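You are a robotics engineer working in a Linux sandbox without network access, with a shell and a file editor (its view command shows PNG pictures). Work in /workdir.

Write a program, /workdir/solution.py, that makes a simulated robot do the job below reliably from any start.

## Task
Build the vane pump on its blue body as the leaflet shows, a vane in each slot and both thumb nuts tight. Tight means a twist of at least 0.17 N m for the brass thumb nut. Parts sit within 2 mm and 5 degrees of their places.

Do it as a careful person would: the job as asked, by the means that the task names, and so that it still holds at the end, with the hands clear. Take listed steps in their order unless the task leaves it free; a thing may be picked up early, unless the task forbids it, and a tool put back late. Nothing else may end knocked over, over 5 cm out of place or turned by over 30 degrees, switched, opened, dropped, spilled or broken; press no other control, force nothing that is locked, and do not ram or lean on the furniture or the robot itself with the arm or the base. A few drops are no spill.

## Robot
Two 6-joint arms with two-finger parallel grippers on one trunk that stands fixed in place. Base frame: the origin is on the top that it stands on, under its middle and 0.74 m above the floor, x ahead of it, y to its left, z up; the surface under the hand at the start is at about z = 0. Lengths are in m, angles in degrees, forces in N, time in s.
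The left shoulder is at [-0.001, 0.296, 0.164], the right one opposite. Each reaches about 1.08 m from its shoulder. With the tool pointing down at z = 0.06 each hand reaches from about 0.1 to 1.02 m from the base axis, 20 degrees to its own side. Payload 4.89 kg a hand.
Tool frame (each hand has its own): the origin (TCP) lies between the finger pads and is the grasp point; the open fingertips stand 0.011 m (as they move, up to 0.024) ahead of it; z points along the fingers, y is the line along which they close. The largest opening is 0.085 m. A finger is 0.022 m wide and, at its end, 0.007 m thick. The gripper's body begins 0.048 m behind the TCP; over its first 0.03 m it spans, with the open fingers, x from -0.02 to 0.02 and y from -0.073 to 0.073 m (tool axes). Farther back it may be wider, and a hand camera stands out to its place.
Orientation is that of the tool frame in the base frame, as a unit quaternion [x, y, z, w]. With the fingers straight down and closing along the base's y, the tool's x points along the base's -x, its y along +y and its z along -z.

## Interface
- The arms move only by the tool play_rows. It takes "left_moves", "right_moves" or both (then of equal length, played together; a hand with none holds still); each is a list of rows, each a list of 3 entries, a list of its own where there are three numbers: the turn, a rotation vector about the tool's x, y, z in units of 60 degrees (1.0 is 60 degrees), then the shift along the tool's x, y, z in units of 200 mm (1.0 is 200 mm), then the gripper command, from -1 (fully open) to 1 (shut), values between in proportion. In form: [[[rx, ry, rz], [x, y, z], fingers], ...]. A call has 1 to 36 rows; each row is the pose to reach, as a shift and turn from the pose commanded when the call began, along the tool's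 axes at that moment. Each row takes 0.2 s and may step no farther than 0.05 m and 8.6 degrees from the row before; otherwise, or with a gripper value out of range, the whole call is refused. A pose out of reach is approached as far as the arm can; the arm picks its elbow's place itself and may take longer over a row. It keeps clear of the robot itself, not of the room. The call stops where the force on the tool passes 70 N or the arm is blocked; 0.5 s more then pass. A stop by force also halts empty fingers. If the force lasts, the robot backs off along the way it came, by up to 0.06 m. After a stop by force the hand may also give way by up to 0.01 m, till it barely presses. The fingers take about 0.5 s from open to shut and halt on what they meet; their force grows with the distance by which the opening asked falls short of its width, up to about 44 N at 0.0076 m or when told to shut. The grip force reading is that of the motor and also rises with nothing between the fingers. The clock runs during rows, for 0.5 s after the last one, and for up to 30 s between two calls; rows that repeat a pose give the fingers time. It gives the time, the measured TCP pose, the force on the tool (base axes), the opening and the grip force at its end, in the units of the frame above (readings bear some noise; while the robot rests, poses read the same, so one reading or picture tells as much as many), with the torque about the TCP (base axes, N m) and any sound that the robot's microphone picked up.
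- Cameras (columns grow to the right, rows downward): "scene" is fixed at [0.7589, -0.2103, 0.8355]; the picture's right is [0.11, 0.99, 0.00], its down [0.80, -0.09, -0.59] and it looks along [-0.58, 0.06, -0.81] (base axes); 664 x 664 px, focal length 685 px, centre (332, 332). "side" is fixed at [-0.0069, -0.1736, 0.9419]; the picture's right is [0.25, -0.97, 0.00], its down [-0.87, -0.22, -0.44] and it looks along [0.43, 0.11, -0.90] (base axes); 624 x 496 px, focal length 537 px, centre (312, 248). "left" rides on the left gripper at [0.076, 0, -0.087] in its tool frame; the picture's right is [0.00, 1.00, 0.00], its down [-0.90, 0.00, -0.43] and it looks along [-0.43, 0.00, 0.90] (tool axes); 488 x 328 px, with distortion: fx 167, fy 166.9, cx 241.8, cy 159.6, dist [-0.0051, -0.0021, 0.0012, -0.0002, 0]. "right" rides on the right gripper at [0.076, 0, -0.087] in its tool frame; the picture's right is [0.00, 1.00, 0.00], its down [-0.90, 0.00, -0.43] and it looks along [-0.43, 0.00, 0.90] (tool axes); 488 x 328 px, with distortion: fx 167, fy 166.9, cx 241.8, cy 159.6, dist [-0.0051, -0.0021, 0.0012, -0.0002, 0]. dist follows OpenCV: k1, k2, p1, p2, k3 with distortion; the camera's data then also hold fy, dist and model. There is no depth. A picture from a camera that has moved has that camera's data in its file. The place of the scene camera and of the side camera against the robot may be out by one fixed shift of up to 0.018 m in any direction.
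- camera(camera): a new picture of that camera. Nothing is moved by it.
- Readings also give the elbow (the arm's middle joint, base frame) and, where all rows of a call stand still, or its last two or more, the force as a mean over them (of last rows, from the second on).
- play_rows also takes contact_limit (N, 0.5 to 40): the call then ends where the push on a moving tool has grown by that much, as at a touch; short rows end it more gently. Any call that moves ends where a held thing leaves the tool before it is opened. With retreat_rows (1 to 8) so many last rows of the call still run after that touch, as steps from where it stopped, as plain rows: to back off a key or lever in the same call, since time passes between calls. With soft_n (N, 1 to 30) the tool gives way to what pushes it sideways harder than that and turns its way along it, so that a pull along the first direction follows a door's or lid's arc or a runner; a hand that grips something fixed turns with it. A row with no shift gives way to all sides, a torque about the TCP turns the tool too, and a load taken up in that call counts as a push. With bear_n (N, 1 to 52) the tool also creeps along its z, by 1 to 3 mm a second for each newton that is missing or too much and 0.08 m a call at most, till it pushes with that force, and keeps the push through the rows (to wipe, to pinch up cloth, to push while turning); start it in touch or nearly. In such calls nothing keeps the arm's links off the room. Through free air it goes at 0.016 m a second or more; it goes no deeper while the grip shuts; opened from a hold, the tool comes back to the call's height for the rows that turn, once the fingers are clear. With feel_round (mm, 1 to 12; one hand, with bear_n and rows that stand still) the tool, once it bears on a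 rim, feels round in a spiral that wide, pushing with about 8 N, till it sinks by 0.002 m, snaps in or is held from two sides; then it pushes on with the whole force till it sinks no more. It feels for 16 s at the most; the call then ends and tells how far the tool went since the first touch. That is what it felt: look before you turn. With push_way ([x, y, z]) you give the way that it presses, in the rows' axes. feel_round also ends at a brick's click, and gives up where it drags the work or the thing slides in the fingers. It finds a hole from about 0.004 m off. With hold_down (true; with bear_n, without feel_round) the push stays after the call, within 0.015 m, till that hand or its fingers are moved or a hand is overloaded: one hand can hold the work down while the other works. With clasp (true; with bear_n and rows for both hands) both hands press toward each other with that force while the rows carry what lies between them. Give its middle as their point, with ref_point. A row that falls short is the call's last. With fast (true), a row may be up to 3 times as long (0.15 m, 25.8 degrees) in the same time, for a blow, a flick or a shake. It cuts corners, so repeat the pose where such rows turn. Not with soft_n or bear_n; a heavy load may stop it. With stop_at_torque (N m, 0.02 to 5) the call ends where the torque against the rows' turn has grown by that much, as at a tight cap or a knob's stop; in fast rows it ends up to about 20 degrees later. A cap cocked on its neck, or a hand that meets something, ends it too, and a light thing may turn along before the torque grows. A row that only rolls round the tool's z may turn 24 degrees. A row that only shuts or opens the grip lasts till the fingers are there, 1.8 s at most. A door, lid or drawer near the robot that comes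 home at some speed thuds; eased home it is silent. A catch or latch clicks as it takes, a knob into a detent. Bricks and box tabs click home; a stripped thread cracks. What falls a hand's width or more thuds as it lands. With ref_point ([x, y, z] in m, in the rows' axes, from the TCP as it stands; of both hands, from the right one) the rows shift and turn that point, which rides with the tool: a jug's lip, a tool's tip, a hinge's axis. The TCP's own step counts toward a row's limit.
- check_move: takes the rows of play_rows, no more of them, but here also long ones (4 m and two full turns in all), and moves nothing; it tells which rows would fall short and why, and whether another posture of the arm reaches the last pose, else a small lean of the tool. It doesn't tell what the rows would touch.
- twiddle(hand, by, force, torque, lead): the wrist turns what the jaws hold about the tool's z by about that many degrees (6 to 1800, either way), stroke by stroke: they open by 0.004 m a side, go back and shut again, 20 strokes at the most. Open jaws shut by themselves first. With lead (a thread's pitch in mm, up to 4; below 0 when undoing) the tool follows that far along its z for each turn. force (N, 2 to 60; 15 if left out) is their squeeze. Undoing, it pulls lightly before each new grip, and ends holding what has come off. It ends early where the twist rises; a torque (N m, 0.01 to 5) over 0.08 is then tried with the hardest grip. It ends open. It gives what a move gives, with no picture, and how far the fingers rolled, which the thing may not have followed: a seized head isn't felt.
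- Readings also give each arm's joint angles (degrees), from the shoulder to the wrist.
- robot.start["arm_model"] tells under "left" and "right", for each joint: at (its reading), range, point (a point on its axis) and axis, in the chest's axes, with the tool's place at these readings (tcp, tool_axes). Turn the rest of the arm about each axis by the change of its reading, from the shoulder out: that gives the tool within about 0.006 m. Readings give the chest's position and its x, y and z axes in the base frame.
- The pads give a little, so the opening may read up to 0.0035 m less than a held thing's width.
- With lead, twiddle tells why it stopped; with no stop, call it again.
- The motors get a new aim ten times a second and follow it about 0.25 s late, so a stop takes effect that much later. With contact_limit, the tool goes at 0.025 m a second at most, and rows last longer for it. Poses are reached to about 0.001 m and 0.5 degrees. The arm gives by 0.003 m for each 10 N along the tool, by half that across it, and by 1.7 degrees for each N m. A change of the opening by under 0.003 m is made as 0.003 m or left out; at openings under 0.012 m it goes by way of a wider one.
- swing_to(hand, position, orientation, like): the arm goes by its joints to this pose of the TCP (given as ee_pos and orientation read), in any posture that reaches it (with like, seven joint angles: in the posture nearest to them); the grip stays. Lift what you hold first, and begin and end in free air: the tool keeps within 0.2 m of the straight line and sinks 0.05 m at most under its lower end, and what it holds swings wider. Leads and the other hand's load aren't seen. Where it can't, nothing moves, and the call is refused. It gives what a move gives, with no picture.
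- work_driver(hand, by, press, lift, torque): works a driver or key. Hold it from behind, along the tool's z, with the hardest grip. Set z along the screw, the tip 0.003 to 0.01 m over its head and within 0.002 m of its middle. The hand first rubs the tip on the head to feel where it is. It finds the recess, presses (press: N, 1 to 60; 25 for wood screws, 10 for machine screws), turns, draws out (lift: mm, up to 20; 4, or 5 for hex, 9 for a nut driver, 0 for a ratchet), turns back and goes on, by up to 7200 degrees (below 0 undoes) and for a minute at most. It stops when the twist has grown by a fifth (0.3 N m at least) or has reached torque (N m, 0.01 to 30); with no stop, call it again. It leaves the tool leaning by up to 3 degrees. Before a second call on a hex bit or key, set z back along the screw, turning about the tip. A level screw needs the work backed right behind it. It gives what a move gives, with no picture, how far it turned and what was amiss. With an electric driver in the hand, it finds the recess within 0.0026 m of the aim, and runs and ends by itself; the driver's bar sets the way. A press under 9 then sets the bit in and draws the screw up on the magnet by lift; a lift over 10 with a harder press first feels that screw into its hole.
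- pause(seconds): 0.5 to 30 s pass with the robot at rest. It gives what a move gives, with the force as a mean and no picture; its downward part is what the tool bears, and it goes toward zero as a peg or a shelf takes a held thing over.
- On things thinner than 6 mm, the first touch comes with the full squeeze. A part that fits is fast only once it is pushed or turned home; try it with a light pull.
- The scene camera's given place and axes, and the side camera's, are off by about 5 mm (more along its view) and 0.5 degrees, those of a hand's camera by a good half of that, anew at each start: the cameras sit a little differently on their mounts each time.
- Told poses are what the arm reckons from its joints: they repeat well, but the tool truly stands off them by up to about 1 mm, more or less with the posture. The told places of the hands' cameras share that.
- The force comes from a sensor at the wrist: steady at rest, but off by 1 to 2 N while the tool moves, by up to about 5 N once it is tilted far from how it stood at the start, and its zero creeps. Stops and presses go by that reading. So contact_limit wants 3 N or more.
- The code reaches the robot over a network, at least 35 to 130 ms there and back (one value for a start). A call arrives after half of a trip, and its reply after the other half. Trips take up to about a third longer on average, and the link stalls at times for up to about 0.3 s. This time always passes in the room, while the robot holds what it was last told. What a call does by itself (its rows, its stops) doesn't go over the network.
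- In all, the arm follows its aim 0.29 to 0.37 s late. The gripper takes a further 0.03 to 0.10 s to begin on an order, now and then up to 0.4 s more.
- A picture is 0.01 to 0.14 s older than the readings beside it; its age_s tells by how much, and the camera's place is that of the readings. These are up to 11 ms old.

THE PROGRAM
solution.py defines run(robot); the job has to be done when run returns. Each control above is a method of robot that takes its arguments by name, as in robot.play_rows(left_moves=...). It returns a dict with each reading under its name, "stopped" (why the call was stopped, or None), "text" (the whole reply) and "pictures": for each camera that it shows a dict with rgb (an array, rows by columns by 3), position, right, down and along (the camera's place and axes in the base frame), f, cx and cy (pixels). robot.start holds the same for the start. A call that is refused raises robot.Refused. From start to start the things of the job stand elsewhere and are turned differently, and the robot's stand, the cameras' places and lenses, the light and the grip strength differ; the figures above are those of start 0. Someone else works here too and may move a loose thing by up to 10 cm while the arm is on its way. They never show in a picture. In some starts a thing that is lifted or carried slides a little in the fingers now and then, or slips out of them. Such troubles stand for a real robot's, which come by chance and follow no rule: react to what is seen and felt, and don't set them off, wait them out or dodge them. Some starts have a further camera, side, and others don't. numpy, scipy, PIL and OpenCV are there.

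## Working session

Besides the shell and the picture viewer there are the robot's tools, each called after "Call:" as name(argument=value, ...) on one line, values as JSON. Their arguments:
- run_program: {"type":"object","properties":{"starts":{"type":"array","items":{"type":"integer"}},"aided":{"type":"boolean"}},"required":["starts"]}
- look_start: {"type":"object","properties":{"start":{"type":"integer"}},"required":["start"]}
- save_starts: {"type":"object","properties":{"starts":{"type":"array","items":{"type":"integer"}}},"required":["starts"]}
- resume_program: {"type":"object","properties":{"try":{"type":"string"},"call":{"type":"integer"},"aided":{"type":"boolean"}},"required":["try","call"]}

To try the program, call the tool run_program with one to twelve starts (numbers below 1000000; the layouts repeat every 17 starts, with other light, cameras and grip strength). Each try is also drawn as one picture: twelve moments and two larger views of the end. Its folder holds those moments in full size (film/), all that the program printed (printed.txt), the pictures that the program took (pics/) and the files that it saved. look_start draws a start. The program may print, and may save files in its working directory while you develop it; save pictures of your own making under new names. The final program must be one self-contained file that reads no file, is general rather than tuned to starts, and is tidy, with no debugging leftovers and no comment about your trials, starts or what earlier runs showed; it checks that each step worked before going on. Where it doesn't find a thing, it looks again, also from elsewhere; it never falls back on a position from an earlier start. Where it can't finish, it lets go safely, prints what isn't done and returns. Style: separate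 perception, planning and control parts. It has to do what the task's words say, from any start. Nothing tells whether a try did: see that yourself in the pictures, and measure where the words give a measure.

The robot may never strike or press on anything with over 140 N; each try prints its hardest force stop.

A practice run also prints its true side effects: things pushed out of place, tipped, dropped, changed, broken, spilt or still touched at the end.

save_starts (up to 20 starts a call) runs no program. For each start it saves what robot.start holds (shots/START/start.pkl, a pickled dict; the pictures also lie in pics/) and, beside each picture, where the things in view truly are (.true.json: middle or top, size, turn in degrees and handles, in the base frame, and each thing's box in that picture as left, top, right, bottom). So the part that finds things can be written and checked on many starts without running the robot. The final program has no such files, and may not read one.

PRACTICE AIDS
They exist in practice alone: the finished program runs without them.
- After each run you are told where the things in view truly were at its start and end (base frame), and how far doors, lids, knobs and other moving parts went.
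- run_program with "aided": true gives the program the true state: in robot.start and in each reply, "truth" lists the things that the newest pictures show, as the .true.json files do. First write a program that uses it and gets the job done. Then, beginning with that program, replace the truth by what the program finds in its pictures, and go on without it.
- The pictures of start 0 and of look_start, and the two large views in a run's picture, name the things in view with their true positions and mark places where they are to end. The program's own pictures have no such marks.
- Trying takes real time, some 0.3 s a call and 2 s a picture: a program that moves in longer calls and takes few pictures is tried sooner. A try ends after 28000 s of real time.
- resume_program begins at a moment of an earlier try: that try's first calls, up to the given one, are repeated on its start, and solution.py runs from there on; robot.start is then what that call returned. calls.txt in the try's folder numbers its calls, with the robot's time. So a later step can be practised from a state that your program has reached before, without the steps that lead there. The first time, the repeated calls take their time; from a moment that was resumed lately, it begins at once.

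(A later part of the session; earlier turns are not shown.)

```bash
cd /workdir/dev && ls && wc -l p*.py && cat p1_shapes.py
```

```text
ba.py
base.py
build.py
cam.py
data.py
devlog.py
dm.py
dz.py
e1.py
e2.py
e3.py
e4.py
e5.py
e6.py
e7.py
e8.py
lay.py
layouts.py
lib.py
m1.py
m2.py
m3.py
mont.py
old_p1.py
old_p2.py
old_p3.py
old_p4.py
old_p5.py
p1_shapes.py
p2_vision.py
p3_control.py
p4_planning.py
p5_job.py
proto.py
proto2.py
proto3.py
proto4.py
protolib.py
slides.py
t1.py
t10.py
t11.py
t12.py
t13.py
t14.py
t15.py
t2.py
t3.py
t4.py
t5.py
t6.py
t7.py
t8.py
t9.py
tools.py
v.sh
v1.py
   322 p1_shapes.py
   375 p2_vision.py
   263 p3_control.py
   317 p4_planning.py
   632 p5_job.py
    82 proto.py
    10 proto2.py
    11 proto3.py
    32 proto4.py
    78 protolib.py
  2122 total
"""Builds the vane pump: dowels, shaft, cam ring, rotor, vanes, cover and thumb nuts, in the leaflet's order.

Lengths are in mm and angles in degrees; poses are 4 x 4 matrices in the base frame.
The parts are GEOMETRY (shapes), PERCEPTION (pictures to poses), CONTROL (the hands),
PLANNING (grasps, ways and the choice of hand) and THE JOB (the steps with their checks).
"""
import copy
import functools
import itertools
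from dataclasses import dataclass, field

import cv2
import numpy as np
from scipy import fft
from scipy.spatial import ConvexHull
from scipy.spatial.transform import Rotation

# ====================================================================================== GEOMETRY

EDGE_SPACING = 1.8
ORIGIN = np.eye(4)


def pose(x=0.0, y=0.0, z=0.0, yaw=0.0, pitch=0.0, roll=0.0):
    result = np.eye(4)
    result[:3, :3] = Rotation.from_euler("ZYX", [yaw, pitch, roll], degrees=True).as_matrix()
    result[:3, 3] = x, y, z
    return result


def shifted(frame, x=0.0, y=0.0, z=0.0):
    return pose(x, y, z) @ frame


def at_height(frame, z):
    return shifted(frame, z=z - frame[2, 3])


def inverse(frame):
    return np.linalg.inv(frame)


def transform(frame, points):
    return np.asarray(points, float) @ frame[:3, :3].T + frame[:3, 3]


def place_of(frame):
    return frame[:3, 3].copy()


def spot_of(frame):
    return frame[:2, 3].copy()


def yaw_of(frame):
    return float(np.degrees(np.arctan2(frame[1, 0], frame[0, 0])))


def turn_of(frame):
    return Rotation.from_matrix(frame[:3, :3]).as_rotvec(degrees=True)


def tilt_of(frame):
    return float(np.degrees(np.arccos(np.clip(frame[2, 2], -1, 1))))


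def wrapped(angle, period=360.0):
    return (angle + period / 2) % period - period / 2


def polar(radius, angle):
    return radius * np.array([np.cos(np.radians(angle)), np.sin(np.radians(angle))])


def length(vector):
    return float(np.linalg.norm(vector))


def apart(one, other):
    """How far two spots or poses lie from each other, seen from above."""
    return length(np.subtract(*(item[:2, 3] if np.ndim(item) == 2 else item[:2] for item in (one, other))))


def left_of(vectors):
    return np.stack([-vectors[..., 1], vectors[..., 0]], -1)


class Disc:
    def __init__(self, radius, centre=(0.0, 0.0)):
        self.radius, self.centre = radius, np.array(centre, float)

    def distance(self, xy):
        return np.hypot(xy[..., 0] - self.centre[0], xy[..., 1] - self.centre[1]) - self.radius

    def rim(self, start=0.0, end=360.0):
        count = max(4, int(np.radians(end - start) * self.radius / min(EDGE_SPACING, self.radius / 2.5)))
        normals = polar(1.0, start + (np.arange(count) + 0.5) / count * (end - start)).T
        return self.centre + self.radius * normals, left_of(normals)

    def uprights(self, eye):
        away = eye[:2] - self.centre
        if length(away) <= self.radius:
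            return np.zeros((0, 2))
        bearing = np.degrees(np.arctan2(away[1], away[0]))
        half = np.degrees(np.arccos(self.radius / length(away)))
        return self.centre + polar(self.radius, bearing + np.array([-half, half])).T


class Polygon:
    """A convex outline with its corners in counter-clockwise order."""

    def __init__(self, corners):
        self.corners = np.array(corners, float)
        self.sides = np.roll(self.corners, -1, 0) - self.corners
        self.normals = -left_of(self.sides) / np.linalg.norm(self.sides, axis=1, keepdims=True)

    def distance(self, xy):
        return (xy @ self.normals.T - (self.corners * self.normals).sum(1)).max(-1)

    def rim(self):
        points, tangents = [], []
        for corner, side in zip(self.corners, self.sides):
            span = length(side)
            count = max(3, int(span / (EDGE_SPACING if span < 60 else 2 * EDGE_SPACING)))
            points.append(corner + np.linspace(1.2 / span, 1 - 1.2 / span, count)[:, None] * side)
            tangents.append(np.tile(side / span, (count, 1)))
        return np.vstack(points), np.vstack(tangents)

    def uprights(self, eye):
        return self.corners


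def rectangle(size_x, size_y, centre=(0.0, 0.0), angle=0.0):
    corners = np.array([[1, 1], [-1, 1], [-1, -1], [1, -1]]) * [size_x / 2, size_y / 2]
    return Polygon(corners @ pose(yaw=angle)[:2, :2].T + centre)


def hexagon(across_flats, centre=(0.0, 0.0)):
    return Polygon(polar(across_flats / np.sqrt(3), 30 + 60 * np.arange(6)).T + centre)


class Prism:
    """Outlines less holes, drawn up between two heights. Marks are further lines on its top."""

    def __init__(self, low, high, outlines, holes=(), marks=(), rims=(0.5, 1.0), sides=0.7):
        self.low, self.high, self.outlines, self.holes = low, high, list(outlines), list(holes)
        self.side_weight = sides
        points, tangents = (np.vstack(part) for part in zip(*(s.rim() for s in self.outlines + self.holes)))
        on_rim = abs(self.distance(points)) < 0.01
        points, tangents = points[on_rim], tangents[on_rim]
        self.centre = (points.min(0) + points.max(0)) / 2
        self.radius = np.linalg.norm(points - self.centre, axis=1).max() + 1.5
        lines = [(points, tangents, low, rims[0]), (points, tangents, high, rims[1])]
        lines += [(*mark, high, 1.0) for mark in marks]
        self.rims = np.vstack([np.c_[p, np.full(len(p), z), t, np.zeros(len(p)), np.full(len(p), weight)]
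                               for p, t, z, weight in lines])

    def distance(self, xy):
        return np.max([np.min([s.distance(xy) for s in self.outlines], 0)] + [-h.distance(xy) for h in self.holes], 0)

    def points(self):
        """Points on its rims and, more thinly, on the walls between them."""
        foot = self.rims[self.rims[:, 2] == self.low, :3]
        walls = [foot[::3] + [0, 0, rise] for rise in np.arange(10, self.high - self.low - 4, 10)]
        return np.vstack([self.rims[:, :3], *walls])

    def edges(self, eye):
        """Rows of point, tangent and weight for the rims and for the upright edges seen from the eye."""
        feet = np.vstack([s.uprights(eye) for s in self.outlines + self.holes])
        feet = feet[abs(self.distance(feet)) < 0.01]
        heights = np.arange(self.low + 1.5, self.high - 1.0, 1.3 * EDGE_SPACING)
        uprights = [[*foot, z, 0, 0, 1, self.side_weight] for foot in feet for z in heights]
        return np.vstack([self.rims, np.reshape(uprights, (-1, 7))])

    def hides(self, points, eye, margin):
        ray = eye - points
        rise = np.where(abs(ray[:, 2]) < 1e-6, 1e-6, ray[:, 2])
        levels = np.array([[self.low - margin], [self.high + margin]])
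        crossings = np.sort((levels - points[:, 2]) / rise, axis=0)
        run = np.maximum(np.linalg.norm(ray[:, :2], axis=1), 1e-6)
        nearest = ((self.centre - points[:, :2]) * ray[:, :2]).sum(1) / run ** 2
        miss = np.linalg.norm(points[:, :2] + nearest[:, None] * ray[:, :2] - self.centre, axis=1)
        half = np.sqrt(np.maximum((self.radius + margin) ** 2 - miss ** 2, 0)) / run
        clear = (max(margin, 0) * 2) / np.linalg.norm(ray, axis=1)
        first = np.max([crossings[0], nearest - half, clear], 0)
        last = np.min([crossings[1], nearest + half, np.ones(len(points))], 0)
        hidden = last > first
        steps = first[hidden, None] + np.linspace(0, 1, 12) ** 1.5 * (last - first)[hidden, None]
        samples = points[hidden, None, :2] + steps[..., None] * ray[hidden, None, :2]
        hidden[hidden] = self.distance(samples).min(1) < margin
        return hidden


class Solid:
    """A shape made of prisms. A steel rod on its side mirrors the bench in its flanks and shows as a thinner gleam."""

    def __init__(self, *prisms, gleam=None):
        self.prisms, self.gleam = prisms, gleam
        self.height = max(prism.high for prism in prisms)
        self.points = np.vstack([prism.points() for prism in prisms])
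        self.middle = np.array([0, 0, self.height / 2])
        self.radius = float(np.linalg.norm(self.points[:, :2], axis=1).max())

    def core(self):
        """Points all through its inside."""
        step = 1.0 if self.radius < 20 else 3.0
        across = np.arange(-round(self.radius / step), round(self.radius / step) + 1) * step
        grid = np.stack(np.meshgrid(across, across, np.arange(1.2, self.height, step)), -1).reshape(-1, 3)
        return grid[self.distance(grid) < -1.1]

    def look(self, place):
        """The shape that the eye makes out at this pose."""
        return self.gleam if self.gleam and abs(place[2, 2]) < 0.8 else self

    def upper_side(self, place):
        """Points just under the faces that look upward at this pose."""
        upper = self.core[self.distance(self.core + (2.6 if self.radius < 20 else 7.0) * place[2, :3]) > 0]
        return upper[::len(upper) // 150 + 1]

    def hides(self, points, eye, margin):
        return np.any([prism.hides(points, eye, margin) for prism in self.prisms], 0)

    def distance(self, points):
        return np.min([np.max([p.distance(points[:, :2]), points[:, 2] - p.high, p.low - points[:, 2]], 0)
                       for p in self.prisms], 0)

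    def edges(self, eye, faint=False):
        rows = np.vstack([prism.edges(eye) for prism in self.prisms])
        rows = rows[(rows[:, 6] > 0) | faint]
        return rows[~self.hides(rows[:, :3], eye, -0.15)]

    def flipped(self, place):
        """The pose in which it takes up the same room with its ends changed over."""
        return place @ pose(z=self.height, pitch=180)

    def resting(self, turn):
        """Its pose on the bench when turned this way, with its middle over the origin."""
        return shifted(turn, *-transform(turn, self.middle)[:2], -transform(turn, self.points)[:, 2].min())


# The parts, each in a frame with its origin in the middle of its foot.
EAR_CIRCLE = 45.6
STUDS = [polar(EAR_CIRCLE, angle) for angle in (20, 200)]
DOWEL_HOLES = [polar(EAR_CIRCLE, angle) for angle in (110, 305)]
PLATE_TOP, BODY_TOP, RING_TOP, COVER_TOP, STUD_TOP = 7.5, 40.0, 66.0, 75.0, 85.8
DOWEL_FOOT, SHAFT_FOOT, VANE_CIRCLE, CHAMFER = 26.0, 8.0, 20.2, 0.6
FLANGE = [Disc(39.9)] + [Disc(9.25, ear) for ear in STUDS + DOWEL_HOLES]
EAR_HOLES = [Disc(4.35, ear) for ear in STUDS + DOWEL_HOLES]
PORTS = [Disc(radius).rim(angle - 34, angle + 34) for radius in (20.5, 25.4) for angle in (0, 180)]
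BOLTS = [Disc(5.0, (x, y)) for x in (-52.6, 52.6) for y in (-52.6, 52.6)]
FITTINGS = [rectangle(22, 12, polar(49, angle), angle) for angle in (160, 250)]

BODY = Solid(
    Prism(0, PLATE_TOP, [rectangle(121.2, 121.2)], rims=(0, 0.6), sides=0),
    Prism(PLATE_TOP, PLATE_TOP + 4, BOLTS, rims=(0, 0.2), sides=0),
    Prism(15, 27, FITTINGS, rims=(0, 0), sides=0),
    Prism(PLATE_TOP, BODY_TOP - CHAMFER, FLANGE, [Disc(7.05)] + [Disc(4.0, hole) for hole in DOWEL_HOLES], PORTS,
          rims=(0, 1), sides=0),
    *[Prism(BODY_TOP, STUD_TOP - CHAMFER / 2, [Disc(3.3, stud)], rims=(0, 0.3), sides=0.4) for stud in STUDS])
RING = Solid(Prism(0, 26.0, FLANGE, [Disc(31.4, (0, 3.3))] + EAR_HOLES))
COVER = Solid(Prism(0, 8.5, FLANGE, EAR_HOLES, rims=(0.3, 1)),
              Prism(8.5, 24.8, [Disc(13.4)], [Disc(6.45)], rims=(0, 1), sides=0.3))
SLOTS = [rectangle(20, 5.9, polar(22, angle), angle) for angle in range(0, 360, 60)]
ROTOR = Solid(Prism(0, 26.0, [Disc(26.7)], [hexagon(15.5)] + SLOTS, rims=(0.3, 1), sides=0.4))
NUT = Solid(Prism(0, 8, [Disc(7.8)], [Disc(4.5)], rims=(0.6, 0), sides=0.6),
            Prism(8, 20.9, [Disc(10.6)], [Disc(4.5)], rims=(0.4, 1)))
DOWEL = Solid(Prism(0, 48, [Disc(3.3)], rims=(0.7, 1), sides=0),
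              Prism(CHAMFER, 48 - CHAMFER, [Disc(3.85)], rims=(0.4, 0), sides=1),
              gleam=Solid(Prism(CHAMFER, 48 - CHAMFER, [Disc(2.5)], rims=(0.7, 0.7), sides=1)))
SHAFT = Solid(Prism(0, 30, [Disc(6.6)], rims=(0.5, 0), sides=1),
              Prism(30, 58.5, [hexagon(15.0)], rims=(0.3, 0.7), sides=0.7),
              Prism(58.5, 96, [Disc(6.1)], rims=(0, 1), sides=1),
              gleam=Solid(Prism(CHAMFER, 30, [Disc(4.2)], rims=(1, 1), sides=1),
                          Prism(30, 58.5, [Disc(4.5)], rims=(0, 0), sides=0.7),
                          Prism(58.5, 96 - CHAMFER, [Disc(4.2)], rims=(1, 1), sides=1)))
VANE = Solid(Prism(0, 26, [rectangle(14.8, 4.9)], rims=(1, 1), sides=1))

# The wooden holder, with the places of what stands in it.
HOLDER_FLOOR, HOLDER_TOP = 5.0, 14.0
HOLDER_DOWELS = [pose(x, 40, HOLDER_FLOOR) for x in (-48, 48)]
HOLDER_SHAFT = pose(0, 40, HOLDER_FLOOR)
HOLDER_VANES = [pose(x, y, HOLDER_FLOOR) for y in (-8, -46) for x in (-48, 0, 48)]
HOLDER = Solid(Prism(0, HOLDER_TOP, [rectangle(140, 130)],
                     [rectangle(16, 6, place_of(p)[:2]) for p in HOLDER_VANES]
                     + [Disc(4.5, place_of(p)[:2]) for p in HOLDER_DOWELS] + [Disc(7.3, place_of(HOLDER_SHAFT)[:2])],
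                     rims=(0.3, 0.6), sides=0.3))


def fingertips(opening):
    """How far the fingertips stand ahead of the TCP at this opening."""
    return np.sqrt(57.5 ** 2 - (opening / 2 - 5.7) ** 2) - 33.0


def box_corners(x, y, z):
    return np.array(list(itertools.product(x, y, z)), float)


def gripper_hulls(opening):
    """Convex pieces of the gripper in the tool frame, each as its corner points."""
    half, tip = opening / 2, fingertips(opening)
    finger = [
        box_corners((-11, 11), (half, half + 7.5), (tip - 38, tip)),
        np.vstack([box_corners((-8, 8), (half + 5, half + 12), (tip - 8,)),
                   box_corners((-13.5, 13.5), (half + 2, half + 16), (tip - 36, tip - 50))]),
        np.vstack([box_corners((-19.5, 19.5), (half + 1.5, half + 13), (tip - 38, tip - 50)),
                   box_corners((-19.5, 19.5), (7, 20), (-82,))]),
        np.vstack([box_corners((-13.5, 13.5), (half + 10, half + 31), (tip - 46, tip - 56)),
                   box_corners((-13.5, 13.5), (half / 6 + 50, half / 6 + 66), (-78,))]),
    ]
    palm = np.vstack([box_corners((-20, 20), (-18, 18), (-48.5,)), box_corners((-33, 33), (-35, 35), (-85, -110))])
    return finger + [piece * [1, -1, 1] for piece in finger] + [palm]


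CAMERA_HOUSING = box_corners((30, 104), (-24, 24), (-76, -125))


@functools.lru_cache(maxsize=None)
def gripper_shape(opening):
    """The corners of the gripper with its camera, and the planes of its convex pieces."""
    pieces = gripper_hulls(opening) + [CAMERA_HOUSING]
    return np.vstack(pieces), [np.unique(ConvexHull(piece).equations.round(6), axis=0) for piece in pieces]
```

```bash
cd /workdir/dev && cat p2_vision.py
```

```text
# ====================================================================================== PERCEPTION

def twisted(frame, step):
    """The frame shifted and turned along its own axes by a step of three shifts (mm) and three turns (rad)."""
    change = np.eye(4)
    change[:3, :3] = Rotation.from_rotvec(step[3:]).as_matrix()
    change[:3, 3] = step[:3]
    return frame @ change


class Mount:
    """Where a hand's camera sits on the tool: as told, and as calibration has corrected it."""

    TOLD = pose(76.35, 0, -86.6) @ pose(pitch=-25.5) @ pose(yaw=90)
    SPREAD = np.r_[[3.0] * 3, np.radians([0.35] * 3)]

    def __init__(self):
        self.reset()

    def reset(self):
        self.error = np.zeros(6)
        self.calibrated = False


class View:
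    """One picture with its camera."""

    def __init__(self, picture, mount=None, opening=None):
        self.told = np.eye(4)
        u, _, vt = np.linalg.svd(np.c_[picture["right"], picture["down"], picture["along"]])
        self.told[:3, :3] = u @ vt
        self.told[:3, 3] = np.array(picture["position"]) * 1000
        self.focal = np.array([picture["f"], picture.get("fy", picture["f"])])
        self.centre = np.array([picture["cx"], picture["cy"]])
        self.distortion = np.array(picture.get("dist", np.zeros(5)), float)
        self.mount, self.opening = mount or Mount(), opening
        self.tool = self.told @ inverse(Mount.TOLD)
        self.rgb = picture["rgb"]
        self.image = cv2.GaussianBlur(self.rgb.astype(np.float32), (0, 0), 0.6)
        slopes = np.linalg.norm(self.image[:, 1:] - self.image[:, :-1], axis=-1)
        self.grain = max(1.5, float(np.median(slopes)))
        self._free = {}

    @property
    def camera(self):
        return twisted(self.told, self.mount.error)

    @property
    def eye(self):
        return place_of(self.camera)

    def pixels(self, local):
        x, y = (local[..., k] / np.maximum(local[..., 2], 1.0) for k in (0, 1))
        k1, k2, p1, p2, k3 = self.distortion
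        r2 = np.minimum(x * x + y * y, 5.0)
        radial = 1 + r2 * (k1 + r2 * (k2 + r2 * k3))
        return self.centre + self.focal * np.stack([x * radial + 2 * p1 * x * y + p2 * (r2 + 2 * x * x),
                                                    y * radial + p1 * (r2 + 2 * y * y) + 2 * p2 * x * y], -1)

    def project(self, points):
        return self.pixels(transform(inverse(self.camera), points))

    @property
    def middle(self):
        """The spot on the bench in the middle of what the camera sees past the fingers."""
        ray = self.camera[:3, :3] @ [0, -0.3, 1]
        return (self.eye - ray * self.eye[2] / min(ray[2], -0.5))[:2]

    def free(self):
        """The mask of the pixels that show the room and not the picture's border or the hand itself."""
        known = self.mount.calibrated
        if known not in self._free:
            covered = np.zeros(self.rgb.shape[:2], np.uint8)
            if self.opening is not None:
                for hull in gripper_hulls(self.opening):
                    corners = self.project(transform(self.tool, hull)).astype(np.float32)
                    cv2.fillConvexPoly(covered, np.round(cv2.convexHull(corners)).astype(np.int32), 1)
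            covered[[0, -1]] = covered[:, [0, -1]] = 1
            self._free[known] = cv2.dilate(covered, np.ones((3, 3), np.uint8), iterations=2 if known else 7) == 0
        return self._free[known]

    def without(self, things):
        """The same view, blind to the edges of these (solid, pose) pairs."""
        free, rows = self.free().astype(np.uint8), visible_edges(things, ORIGIN, self, faint=True)
        for one, other in zip(*(np.round(self.project(rows[:, :3] + side * rows[:, 3:6])).astype(int).tolist()
                                for side in (-1.8, 1.8))):
            cv2.line(free, one, other, 0, 2)
        view = copy.copy(self)
        view._free = {self.mount.calibrated: free > 0}
        return view

    def shows(self, uv):
        height, width = self.rgb.shape[:2]
        column, row = (np.clip(np.round(uv[..., k]), 0, size - 1).astype(int) for k, size in enumerate((width, height)))
        return self.free()[row, column]

    def colours(self, uv, interpolation=cv2.INTER_LINEAR):
        uv = np.asarray(uv, np.float32)
        return cv2.remap(self.image, uv[..., 0], uv[..., 1], interpolation, borderMode=cv2.BORDER_REPLICATE)

    def tones(self, uv):
        """Rows of warmth and lightness for these spots, against those of the wood that fills most of the picture."""
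        spots, whole = (np.c_[(rgb[:, 0] - rgb[:, 2]) / (rgb.sum(1) + 15), rgb.sum(1)]
                        for rgb in (self.colours(uv[None])[0], self.image[self.free()][::20]))
        warmth, lightness = np.percentile(whole, 65, axis=0)
        return (spots - [warmth, 0]) / [1, lightness]

    def nearest_edges(self, uv, normals, reach):
        """Along each normal, the offset and the strength of the clearest edge within reach (pixels)."""
        offsets = np.arange(-reach - 1, reach + 1.01, 0.25)
        line = uv[:, None] + offsets[:, None] * normals[:, None]
        beside = 0.7 * left_of(normals)[:, None]
        one, other = (self.colours(line + side * beside, cv2.INTER_CUBIC) for side in (1, -1))
        profile, offsets = (one + other) / 2, offsets[2:-2]
        slope = np.linalg.norm(profile[:, 4:] - profile[:, :-4], axis=-1)
        askew = np.linalg.norm(one - other, axis=-1)[:, 2:-2] / 1.4
        peaks = (slope[:, 1:-1] >= slope[:, :-2]) & (slope[:, 1:-1] >= slope[:, 2:]) & (slope > 1.5 * askew)[:, 1:-1]
        merit = np.sqrt(slope[:, 1:-1]) * peaks * np.exp(-0.5 * (offsets[1:-1] / reach) ** 2)
        rows, best = np.arange(len(uv)), merit.argmax(1) + 1
        before, at, after = (slope[rows, best + k] for k in (-1, 0, 1))
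        fine = np.clip(0.5 * (before - after) / np.minimum(before - 2 * at + after, -1e-6), -1, 1)
        return offsets[best] + 0.25 * fine, at * peaks[rows, best - 1]


@dataclass
class Fit:
    """A pose with the share of the model's edges that the pictures bear out, and how many were in sight."""
    pose: np.ndarray
    score: float
    seen: float


def visible_edges(pieces, frame, view, others=(), faint=False):
    """The edges of a group of (solid, pose in the frame) that a view shows, as rows in that frame."""
    eye = transform(inverse(frame), view.eye)
    blockers = list(pieces) + [(solid, inverse(frame) @ place) for solid, place in others]
    found = []
    for index, (solid, place) in enumerate(pieces):
        rows = solid.look(frame @ place).edges(transform(inverse(place), eye), faint)
        rows[:, :3], rows[:, 3:6] = transform(place, rows[:, :3]), rows[:, 3:6] @ place[:3, :3].T
        rows = rows[view.shows(view.project(transform(frame, rows[:, :3])))]
        for other, (blocker, at) in enumerate(blockers):
            if other != index and len(rows):
                back, margin = inverse(at), -0.15 if other < len(pieces) else 1.0
                rows = rows[~blocker.hides(transform(back, rows[:, :3]), transform(back, eye), margin)]
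        found.append(rows)
    return np.vstack(found)


def match_edges(rows, frame, view, reach):
    """For each edge point: its distance from the picture's edge, its weight, and that distance's
    change with the frame's own six motions and with those of the camera."""
    relative = inverse(view.camera) @ frame
    local = transform(relative, rows[:, :3])
    uv = view.pixels(local)
    along = view.pixels(local + 0.1 * rows[:, 3:6] @ relative[:3, :3].T) - uv
    stretch = np.maximum(np.linalg.norm(along, axis=1), 1e-9)
    normals = left_of(along) / stretch[:, None]
    offset, strength = view.nearest_edges(uv, normals, reach)
    scaled = normals * view.focal / local[:, 2:]
    gradient = np.c_[scaled, -(scaled * local[:, :2]).sum(1) / local[:, 2]]
    own = gradient @ relative[:3, :3]
    weight = rows[:, 6] * np.minimum(1, stretch * 10 * local[:, 2] / view.focal[0])
    clarity = np.clip((strength / view.grain - 1.5) / 5, 0, 1)
    return (offset, weight, clarity, np.c_[own, np.cross(rows[:, :3], own)], -np.c_[gradient, np.cross(local, gradient)])


FLAT = (10.0, 10.0, 0, 0, 0, 10.0)
ROUND = (10.0, 10.0, 0, 0, 0, 0)
GUIDED = (10.0, 10.0, 0, 0, 0, 2.0)
TUMBLED = (10.0, 10.0, 5.0, 15.0, 15.0, 10.0)
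WIDE, NARROW = (4, 3, 2, 1.5, 1.2, 1.2), (2, 1.5, 1.2, 1.2)


def fit_pose(pieces, frame, views, spread=FLAT, others=(), reaches=WIDE, calibrate=False):
    """Moves the frame until the model's edges lie on those of the pictures.

    spread tells how far the frame may be off along and about its own axes; 0 holds that motion fixed.
    With calibrate, the mount of the views' camera is fitted along with it.
    """
    mount = views[0].mount
    sigma = np.r_[spread[:3], np.radians(spread[3:]), Mount.SPREAD * calibrate]
    free = sigma > 0
    moved = np.zeros(6)
    for count, reach in enumerate(reaches + (1.2,)):
        if count % 3 == 0:
            edges = [(visible_edges(pieces, frame, view, others), view) for view in views]
        matches = [match_edges(rows, frame, view, reach) for rows, view in edges if len(rows)]
        if not matches:
            return Fit(frame, 0.0, 0.0)
        offset, weight, clarity, by_frame, by_camera = (np.concatenate(part) for part in zip(*matches))
        if count == len(reaches):
            break
        jacobian = np.c_[by_frame, by_camera][:, free]
        stiffness, away, step = 1 / sigma[free] ** 2, np.r_[moved, mount.error][free], np.zeros(free.sum())
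        for _ in range(4):
            trust = weight * clarity / (1 + ((offset - jacobian @ step) / max(0.35, reach / 3)) ** 2)
            step = np.linalg.solve((jacobian.T * trust) @ jacobian + np.diag(stiffness),
                                   (jacobian.T * trust) @ offset - stiffness * away)
        full = np.zeros(12)
        full[free] = step
        frame, moved, mount.error = twisted(frame, full[:6]), moved + full[:6], mount.error + full[6:]
    agreement = np.minimum(1, 2.5 * clarity) * np.exp(-0.5 * (offset / 0.6) ** 2)
    return Fit(frame, float(weight @ agreement / weight.sum()), float(weight.sum()))


def direction_field(view, xs, ys, height):
    """The picture laid out on a level plane, as edge directions (doubled angles), and the mask of what is seen."""
    grid = np.stack([*np.meshgrid(xs, ys), np.full((len(ys), len(xs)), height)], -1)
    uv = view.project(grid)
    seen = view.shows(uv)
    flat = view.colours(uv)
    gradient = cv2.Sobel(flat, cv2.CV_32F, 1, 0) / 8 + 1j * cv2.Sobel(flat, cv2.CV_32F, 0, 1) / 8
    density = np.maximum(*(np.linalg.norm(np.gradient(uv, axis=k), axis=-1) for k in (0, 1)))
    floor = (3.0 * view.grain * np.minimum(density, 1.5)) ** 2
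    return (gradient ** 2).sum(-1) / ((abs(gradient) ** 2).sum(-1) + floor) * seen, seen


def rims_from_above(pieces):
    """The level edges of a group of solids on the bench, seen from high above."""
    rows = []
    for solid, place in pieces:
        own = solid.look(place).edges(transform(inverse(place), [0, 0, 3000.0]))
        rows.append(np.c_[transform(place, own[:, :3]), own[:, 3:6] @ place[:3, :3].T, own[:, 6]])
    rows = np.vstack(rows)
    return rows[(abs(rows[:, 5]) < 0.5) & (rows[:, 2] > 1.0)]


def search_poses(pieces, views, centre, half, yaws, count):
    """The likeliest poses of a group of solids on the bench within a square, by matching edge directions."""
    rows = rims_from_above(pieces)
    radius = np.linalg.norm(rows[:, :2], axis=1).max()
    cell = float(np.clip(1.1 * views[0].eye[2] / views[0].focal[0], 0.9, 2.0))
    size = fft.next_fast_len(int(2 * (half + radius) / cell))
    xs, ys = (centre[k] + (np.arange(size) - size // 2) * cell for k in (0, 1))
    levels = np.round(rows[:, 2] / 4)
    spectra = {}
    for level in np.unique(levels):
        fields, seen = zip(*(direction_field(view, xs, ys, rows[levels == level, 2].mean()) for view in views))
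        directions = np.sum(fields, 0) / np.maximum(np.sum(seen, 0), len(views) / 2)
        blurred = cv2.GaussianBlur(np.dstack([directions.real, directions.imag]).astype(np.float32), (0, 0), 0.7)
        spectra[level] = fft.fft2(blurred[..., 0] + 1j * blurred[..., 1])
    best, best_yaw = np.full((size, size), -1.0), np.zeros((size, size))
    for yaw in yaws:
        turn = np.exp(1j * np.radians(yaw))
        spots = (rows[:, 0] + 1j * rows[:, 1]) * turn / cell
        normals = 1j * (rows[:, 3] + 1j * rows[:, 4]) * turn
        total = 0
        for level, spectrum in spectra.items():
            template, own = np.zeros((size, size), np.complex64), levels == level
            np.add.at(template, (np.round(spots.imag[own]).astype(int), np.round(spots.real[own]).astype(int)),
                      (normals ** 2 * rows[:, 6])[own])
            total = total + spectrum * np.conj(fft.fft2(template))
        score = fft.ifft2(total).real / rows[:, 6].sum()
        best_yaw[score > best], best = yaw, np.maximum(best, score)
    best[abs(ys - centre[1]) > half] = best[:, abs(xs - centre[0]) > half] = -1
    poses = []
    for _ in range(count):
        row, column = np.unravel_index(best.argmax(), best.shape)
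        poses.append((float(best[row, column]), pose(xs[column], ys[row], 0, best_yaw[row, column])))
        best[np.hypot(xs - xs[column], (ys - ys[row])[:, None]) < max(8.0, radius / 3)] = -1
    return poses


def search_yaws(pieces, period):
    reach = max(np.linalg.norm(transform(place, solid.points)[:, :2], axis=1).max() for solid, place in pieces)
    return np.arange(0, period, np.clip(300 / reach, 4, 12)) if period else [0]


def covers(solid, place, spot):
    """Whether a solid takes up this spot on the bench."""
    local = transform(inverse(place), [place_of(spot) + [0, 0, 3]])
    return min(solid.distance(local)[0], length(local[0, :2]) - 5) < 3


def find_poses(pieces, views, period, spread=FLAT, others=(), count=3):
    """Fits of a group of solids that looks the same after a turn by period, the best first and no two alike."""
    yaws = search_yaws(pieces, period)
    outline = rims_from_above(pieces)[:, 6].sum()
    guesses = [(merit, guess, view) for view in views
               for merit, guess in search_poses(pieces, [view], view.middle, 0.9 * view.eye[2], yaws, count)
               if not any(covers(solid, place, guess) for solid, place in others)]
    fits = []
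    for _, guess, view in sorted(guesses, key=lambda found: -found[0])[:6 * count]:
        fit = fit_pose(pieces, guess, [view], spread, others)
        fits.append(Fit(fit.pose, fit.score * min(1.0, fit.seen / (0.8 * outline)), fit.seen))
    fits.sort(key=lambda fit: -fit.score)
    return [fit for n, fit in enumerate(fits)
            if all(length(place_of(fit.pose) - place_of(better.pose)) > 18 for better in fits[:n])]


def fit_part(solid, place, views, spread, others, reaches=WIDE):
    """Fits one part in any attitude; spread holds for level axes through its middle."""
    frame = pose(*transform(place, solid.middle))
    fit = fit_pose([(solid, inverse(frame) @ place)], frame, views, spread, others, reaches)
    return Fit(fit.pose @ inverse(frame) @ place, fit.score, fit.seen)


def gap_below(solid, place, others):
    """How far a part floats above the bench and the other things; below zero, how deep it lies inside them."""
    points = transform(place, np.vstack([solid.points, solid.core[::7]]))
    return min([points[:, 2].min()] + [other.distance(transform(inverse(at), points)).min() for other, at in others
                                       if length(place_of(at) - place_of(place)) < 250])


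def colours_on(solid, place, views, others):
    """Rows of warmth and lightness from all that the pictures show of a part's upper side."""
    tones = [np.zeros((0, 2))]
    for view in views:
        points = transform(place, solid.look(place).upper_side(place))
        points = points[view.shows(view.project(points))]
        for other, at in others:
            if len(points):
                points = points[~other.hides(transform(inverse(at), points), transform(inverse(at), view.eye), 0)]
        if len(points):
            tones.append(view.tones(view.project(points)))
    return np.vstack(tones)


def colour_share(solid, place, views, others):
    """How much of a part's upper side has its colour: brass is yellower than wood, and all else is greyer."""
    warmth, lightness = colours_on(solid, place, views, others).T
    matches = warmth > 0.05 if solid is NUT else warmth < -0.05
    if solid in (VANE, RING):
        matches &= lightness < 0.85
    elif solid.look(place) is solid.gleam:
        matches &= lightness > 0.85
    return float(matches.mean()) if len(matches) else 0.0


def stands_out(solid, place, views, others):
    """How clearly the colour changes beyond both ends of a part that lies, as it doesn't along an edge or a seam."""
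    if abs(place[2, 2]) > 0.8:
        return 1.0
    own, *beyond = (colours_on(solid, place @ pose(z=end * solid.height), views, others) for end in (0, -1, 1))
    changes = [length((np.median(tones, 0) - np.median(own, 0)) / [0.08, 0.3]) if len(tones) and len(own) else 0.8
               for tones in beyond]
    return float(np.minimum(changes, 1.0).mean())


def evidence(solid, place, views, others, blinded=None):
    """How well the pictures bear out a part at this pose, by its edges and its colour.

    With views that are blinded to the other things, edges that those explain count for nothing.
    """
    whole = fit_pose([(solid, ORIGIN)], place, views, FLAT, others, ())
    own = fit_pose([(solid, ORIGIN)], place, blinded, FLAT, others, ()) if blinded else whole
    edges = own.score * min(1.0, own.seen / max(0.7 * whole.seen, 15 * len(views)))
    colour = min(1.0, 0.2 + 1.3 * colour_share(solid, place, views, others))
    return Fit(place, edges * colour * stands_out(solid, place, views, others), whole.seen)


def resting_fits(solid, attitudes, views, areas, others, is_plausible=lambda place: True):
    """Fits of a part that may lie anyhow, the best first. Each area is a centre, a half width and a height."""
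    blinded = [view.without(others) for view in views]

    def judged(places, penalty=0.0):
        fits = [evidence(solid, place, views, others, blinded) for place in places]
        return sorted((Fit(fit.pose, fit.score - penalty, fit.seen) for fit in fits), key=lambda fit: -fit.score)

    found = []
    for (turn, period), (centre, half, level) in itertools.product(attitudes, areas):
        pieces = [(solid, shifted(solid.resting(turn), z=level))]
        places = [frame @ pieces[0][1]
                  for _, frame in search_poses(pieces, blinded, centre, half, search_yaws(pieces, period), 14)]
        found += [place for place in places if is_plausible(place) and abs(gap_below(solid, place, others)) < 8
                  and colour_share(solid, place, views, others) > 0.2][:4]
    fits = judged(fit_part(solid, place, views, FLAT, others).pose for place in found)
    leaning = [fit.pose for fit in fits[:6]]
    for _ in range(2):
        leaning = [fit_part(solid, place, views, TUMBLED, others).pose for place in leaning]
    fits = [fit for fit in fits + judged(leaning, 0.05) if abs(gap_below(solid, fit.pose, others)) < 2.0]
    return sorted(fits, key=lambda fit: -fit.score)
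```

```bash
cd /workdir/dev && cat p3_control.py
```

```text
# ====================================================================================== CONTROL

DOWN = pose(pitch=180)
FULL_OPENING = 85.0
WRIST_OFFSET, WRIST_LENGTH, WRIST_LINK, WRIST_RADIUS, LOWEST_WRIST = 133.3, 242.0, 99.7, 55.0, 156.0
LEAFLET_FOOT, LEAFLET_SLOPE, MAST_RADIUS = 445.0, 0.5, 65.0
PARKED_HEADING, SWING_RADIUS, SWING_HEIGHT = 160.0, 470.0, 420.0
ROWS_PER_MOVE = 21
PUSH_STEP, SAG_PER_NEWTON, GIVE_PER_NEWTON = 1.5, 0.06, 0.15


class Trouble(Exception):
    """A move didn't go as planned."""


def tool_pose(x, y, z, yaw):
    """The fingers straight down, with the camera looking along yaw."""
    return pose(x, y, z, yaw) @ DOWN


def tool_yaw(tool):
    return float(np.degrees(np.arctan2(-tool[0, 1], tool[1, 1])))


def lean_of(tool):
    return 180 - tilt_of(tool)


class Hand:
    """One arm with its gripper and camera. Its poses are in the frame in which its camera's places are told.

    tool is where the hand stands and aim is where it was sent; the two differ a little at every stop.
    """

    def __init__(self, robot, side):
        self.robot, self.side = robot, side
        self.base = np.array(robot.start["arm_model"][side]["point"][0][:2]) * 1000
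        self.outward = 1 if side == "left" else -1
        self.mount = Mount()
        self.asked_opening = FULL_OPENING
        self.offsets = []
        self.parked = False
        self.note(robot.start)
        self.aim = self.look().tool

    def note(self, reply):
        self.reply, self.view = reply, None
        self.told = np.eye(4)
        self.told[:3, :3] = Rotation.from_quat(reply[self.side + "_orientation"]).as_matrix()
        self.told[:3, 3] = np.array(reply[self.side + "_ee_pos"]) * 1000
        self.opening = reply[self.side + "_opening"] * 1000
        self.force = np.array(reply[self.side + "_wrist_force"])
        self.moment = np.array(reply[self.side + "_moment"])
        return reply["stopped"] if "stopped" in reply else None

    @property
    def tool(self):
        return self.view.tool if self.view else shifted(self.told, *np.mean(self.offsets, 0))

    def look(self):
        self.view = View(self.robot.camera(camera=self.side)["pictures"][self.side], self.mount, self.opening)
        self.offsets = self.offsets[-7:] + [place_of(self.view.tool) - place_of(self.told)]
        return self.view

    def follow(self, sent):
        """Keeps the aim where the hand was sent, unless the hand has ended somewhere else."""
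        miss, turn = place_of(self.tool) - place_of(sent), turn_of(self.tool @ inverse(sent))
        across, down = (0.25 if length(part) < 1.3 else 1.0 for part in (miss[:2], miss[2]))
        self.aim = shifted(sent, *(miss * [across, across, down]))
        if length(turn) > 0.9:
            self.aim[:3, :3] = self.tool[:3, :3]

    def unturned(self, tool, point):
        """The pose that puts a point of the hand where tool would, sparing the wrist a turn that is too small to make."""
        if length(turn_of(tool @ inverse(self.tool))) > 1.0:
            return tool
        return shifted(self.aim, *(transform(tool, point) - self.tool[:3, :3] @ point - place_of(self.aim)))

    def wrist(self, tool):
        """Where the wrist is at this pose, seen from the arm's base."""
        return transform(tool, [0, 0, -WRIST_LENGTH])[:2] - self.base

    def heading(self, tool):
        """Where the arm points at this pose."""
        away = self.wrist(tool)
        aside = np.arcsin(min(1.0, WRIST_OFFSET / max(length(away), 1.0)))
        return float(np.degrees(np.arctan2(away[1], away[0]) + self.outward * aside))

    def twist(self, tool):
        """About how far the last joint is from its middle at this pose."""
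        return wrapped(tool_yaw(tool) - self.heading(tool))

    def upright(self, x, y, z):
        """The fingers straight down at this place, with the last joint in its middle."""
        return tool_pose(x, y, z, self.heading(tool_pose(x, y, z, 0)))

    def between(self, start, end, step, turn_step):
        """Poses from start to end: round the arm's base where it's in the way, turning as the last joint allows."""
        swing = self.twist(end) - self.twist(start) + self.heading(end) - self.heading(start)
        rest = turn_of(inverse(start) @ pose(yaw=-swing) @ end)
        first, last = (complex(*(frame[:2, 3] - self.base)) for frame in (start, end))
        shares = np.linspace(0, 1, 41)
        track = first + shares * (last - first)
        if abs(track).min() < min(abs(first), abs(last), 320) - 5:
            track = (np.interp(shares, (0, 1), np.abs([first, last]))
                     * np.exp(1j * np.interp(shares, (0, 1), np.angle([first, last]))))
        rise = end[2, 3] - start[2, 3]
        span = np.hypot(abs(np.diff(track)).max() * 40, rise)
        count = int(max(1, np.ceil(span / step), np.ceil((abs(swing) + length(rest)) / turn_step)))
        poses = []
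        for share in np.arange(1, count + 1) / count:
            frame = twisted(pose(yaw=share * swing) @ start, np.r_[0, 0, 0, np.radians(rest * share)])
            spot = np.interp(share, shares, track)
            frame[:3, 3] = self.base[0] + spot.real, self.base[1] + spot.imag, start[2, 3] + share * rise
            poses.append(frame)
        return poses

    def way(self, stations, step, turn_step):
        starts = [self.aim] + list(stations)
        return [frame for start, end in zip(starts, stations) for frame in self.between(start, end, step, turn_step)]

    def rows(self, poses):
        back, turn, rows = inverse(self.aim), np.zeros(3), []
        fingers = float(np.clip(1 - 2 * self.asked_opening / FULL_OPENING, -1, 1))
        for frame in poses:
            short = turn_of(back @ frame)
            ways_round = [short + laps * 360 * short / max(length(short), 1e-9) for laps in (0, -1, 1)]
            turn = ways_round[int(np.argmin([length(other - turn) for other in ways_round]))]
            rows.append([(turn / 60).round(7).tolist(), (place_of(back @ frame) / 200).round(7).tolist(), fingers])
        return {self.side + "_moves": rows}

    def keeps_off_room(self, tool):
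        """Whether a leaning hand and its wrist stay off the bench, the leaflet's stand and the mast on the trunk."""
        if lean_of(tool) < 18:
            return True
        wrist = transform(tool, [0, 0, -WRIST_LENGTH])
        outward = tool[:2, 2] @ polar(1.0, self.heading(tool))
        sinking = WRIST_LINK * max(outward, 0.0) / np.hypot(outward, tool[2, 2])
        points = np.vstack([transform(tool, gripper_shape(40)[0]), wrist + [WRIST_RADIUS, 0, 0]])
        return (wrist[2] - sinking > LOWEST_WRIST and transform(tool, CAMERA_HOUSING)[:, 2].min() > 15
                and length(wrist[:2]) > MAST_RADIUS + WRIST_RADIUS
                and (points[:, 0] - LEAFLET_SLOPE * points[:, 2]).max() < LEAFLET_FOOT
                and np.linalg.norm(points[:, :2], axis=1).min() > MAST_RADIUS)

    def may_reach(self, tool):
        """A quick look at whether a pose lies within the arm's ring and the last joint's range, and before the mast."""
        behind_mast = tool[0, 3] < MAST_RADIUS and abs(tool[1, 3]) < 220
        return (225 < length(self.wrist(tool)) < 915 and abs(self.twist(tool)) < 168
                and not behind_mast and self.keeps_off_room(tool))

    def reaches(self, *stations):
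        """Whether the arm can go through these poses without meeting the robot or a joint's end."""
        if not (all(map(self.may_reach, stations)) and all(map(self.keeps_off_room, self.way(stations, 60, 20)))):
            return False
        try:
            reply = self.robot.check_move(**self.rows(self.way(stations, 150, 60)))
        except self.robot.Refused:
            return False
        return "fall short" not in reply["text"]

    def play(self, poses, **options):
        """Plays one call; returns why it stopped early, or None."""
        try:
            stopped = self.note(self.robot.play_rows(**self.rows(poses), **options))
        except self.robot.Refused as refusal:
            raise Trouble(f"a move of the {self.side} arm was refused: {refusal}") from refusal
        self.follow(poses[-1])
        if stopped and "left the tool" in stopped:
            raise Trouble("the part slipped from the fingers")
        return stopped

    def settle(self):
        self.play([self.aim] * 5)

    def move(self, *stations, step=40.0):
        """Goes through free air by way of these poses."""
        poses = self.way(stations, step, 7.5)
        poses.append(poses[-1])
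        for first in range(0, len(poses), ROWS_PER_MOVE):
            if first and length(place_of(self.aim) - place_of(poses[first])) > 48:
                raise Trouble(f"the {self.side} arm fell behind on its way")
            stopped = self.play(poses[first:first + ROWS_PER_MOVE])
            if stopped:
                raise Trouble(f"the {self.side} arm was {stopped}")
        if length(place_of(self.tool) - place_of(stations[-1])) > 15:
            raise Trouble(f"the {self.side} arm fell short of its aim")

    def travel(self, target, height):
        """Goes up to the height, across, and down to the target."""
        self.move(at_height(self.aim, max(height, self.aim[2, 3])), at_height(target, max(height, target[2, 3])), target)

    def rise(self, by, step=15.0):
        if by > 0.5:
            self.move(shifted(self.aim, z=by), step=step)

    def rise_to(self, height, step=30.0):
        self.rise(height - self.aim[2, 3], step)

    def feel(self, *stations, limit=5.0, step=4.0):
        """Goes slowly by way of these poses; returns whether a touch ended the way."""
        poses = self.way(stations, step, 4.0)
        poses.append(poses[-1])
        return any(self.play(poses[first:first + 36], contact_limit=limit) for first in range(0, len(poses), 36))

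    def push(self, target, force):
        """Goes straight down to the target, or till the push reaches this force, and then eases off.

        A loaded arm creeps outward, so each step steers against that. Returns how far the hand stayed above the target.
        """
        origin, rest, trim = self.aim, self.force, np.zeros(2)
        outward = polar(SAG_PER_NEWTON, self.heading(origin))
        for count in range(1, 40):
            load, miss = self.force - rest, place_of(self.tool) - place_of(target)
            if miss[2] < PUSH_STEP / 3 or load[2] >= force:
                break
            trim -= 0.5 * (miss[:2] - GIVE_PER_NEWTON * load[:2])
            sent = shifted(origin, *(trim - outward * max(load[2], 0)), -PUSH_STEP * count)
            if self.play([sent] * 2):
                break
            self.aim = sent
            say(self, f"      push {count} miss {(place_of(self.tool) - place_of(target)).round(2)}")  # DEV
        left = self.tool[2, 3] - target[2, 3]
        self.play([shifted(origin, *(trim / 2), self.tool[2, 3] - origin[2, 3])] * 3)
        return left

    def bear(self, force, seconds=2.0, **options):
        """Lets the arm push down by itself with this force, then eases off without lifting."""
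        downward = (-self.aim[2, :3]).round(5).tolist()
        self.play([self.aim] * round(seconds / 0.2), bear_n=force, push_way=downward, **options)
        say(self, f"    bearing {force}")  # DEV
        self.play([self.aim] * 6, bear_n=1, push_way=downward)

    def set_opening(self, width):
        if min(width, FULL_OPENING) != self.asked_opening:
            self.asked_opening = min(width, FULL_OPENING)
            self.play([self.aim])

    def screw(self, angle, pitch, torque):
        """Turns what stands between the fingers clockwise; returns why that ended early, or None."""
        stopped = self.note(self.robot.twiddle(hand=self.side, by=angle, lead=pitch, torque=torque))
        self.asked_opening = self.opening
        self.follow(self.aim)
        return stopped

    def swung(self, heading):
        """The pose high up with the arm pointing this far to its own side."""
        yaw = heading * self.outward
        spot = self.base + polar(SWING_RADIUS, yaw) + polar(WRIST_OFFSET, yaw - 90 * self.outward)
        return tool_pose(*spot, SWING_HEIGHT, yaw)

    def park(self):
        """Swings the arm back, so that its shoulder leaves room for the other hand."""
        if not self.parked:
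            heading = max(0.0, self.heading(self.aim) * self.outward)
            self.move(at_height(self.aim, max(self.aim[2, 3], 190)), self.swung(heading), self.swung(PARKED_HEADING))
            self.parked = True

    def unpark(self):
        if self.parked:
            self.parked = False
            self.move(self.swung(0))
```

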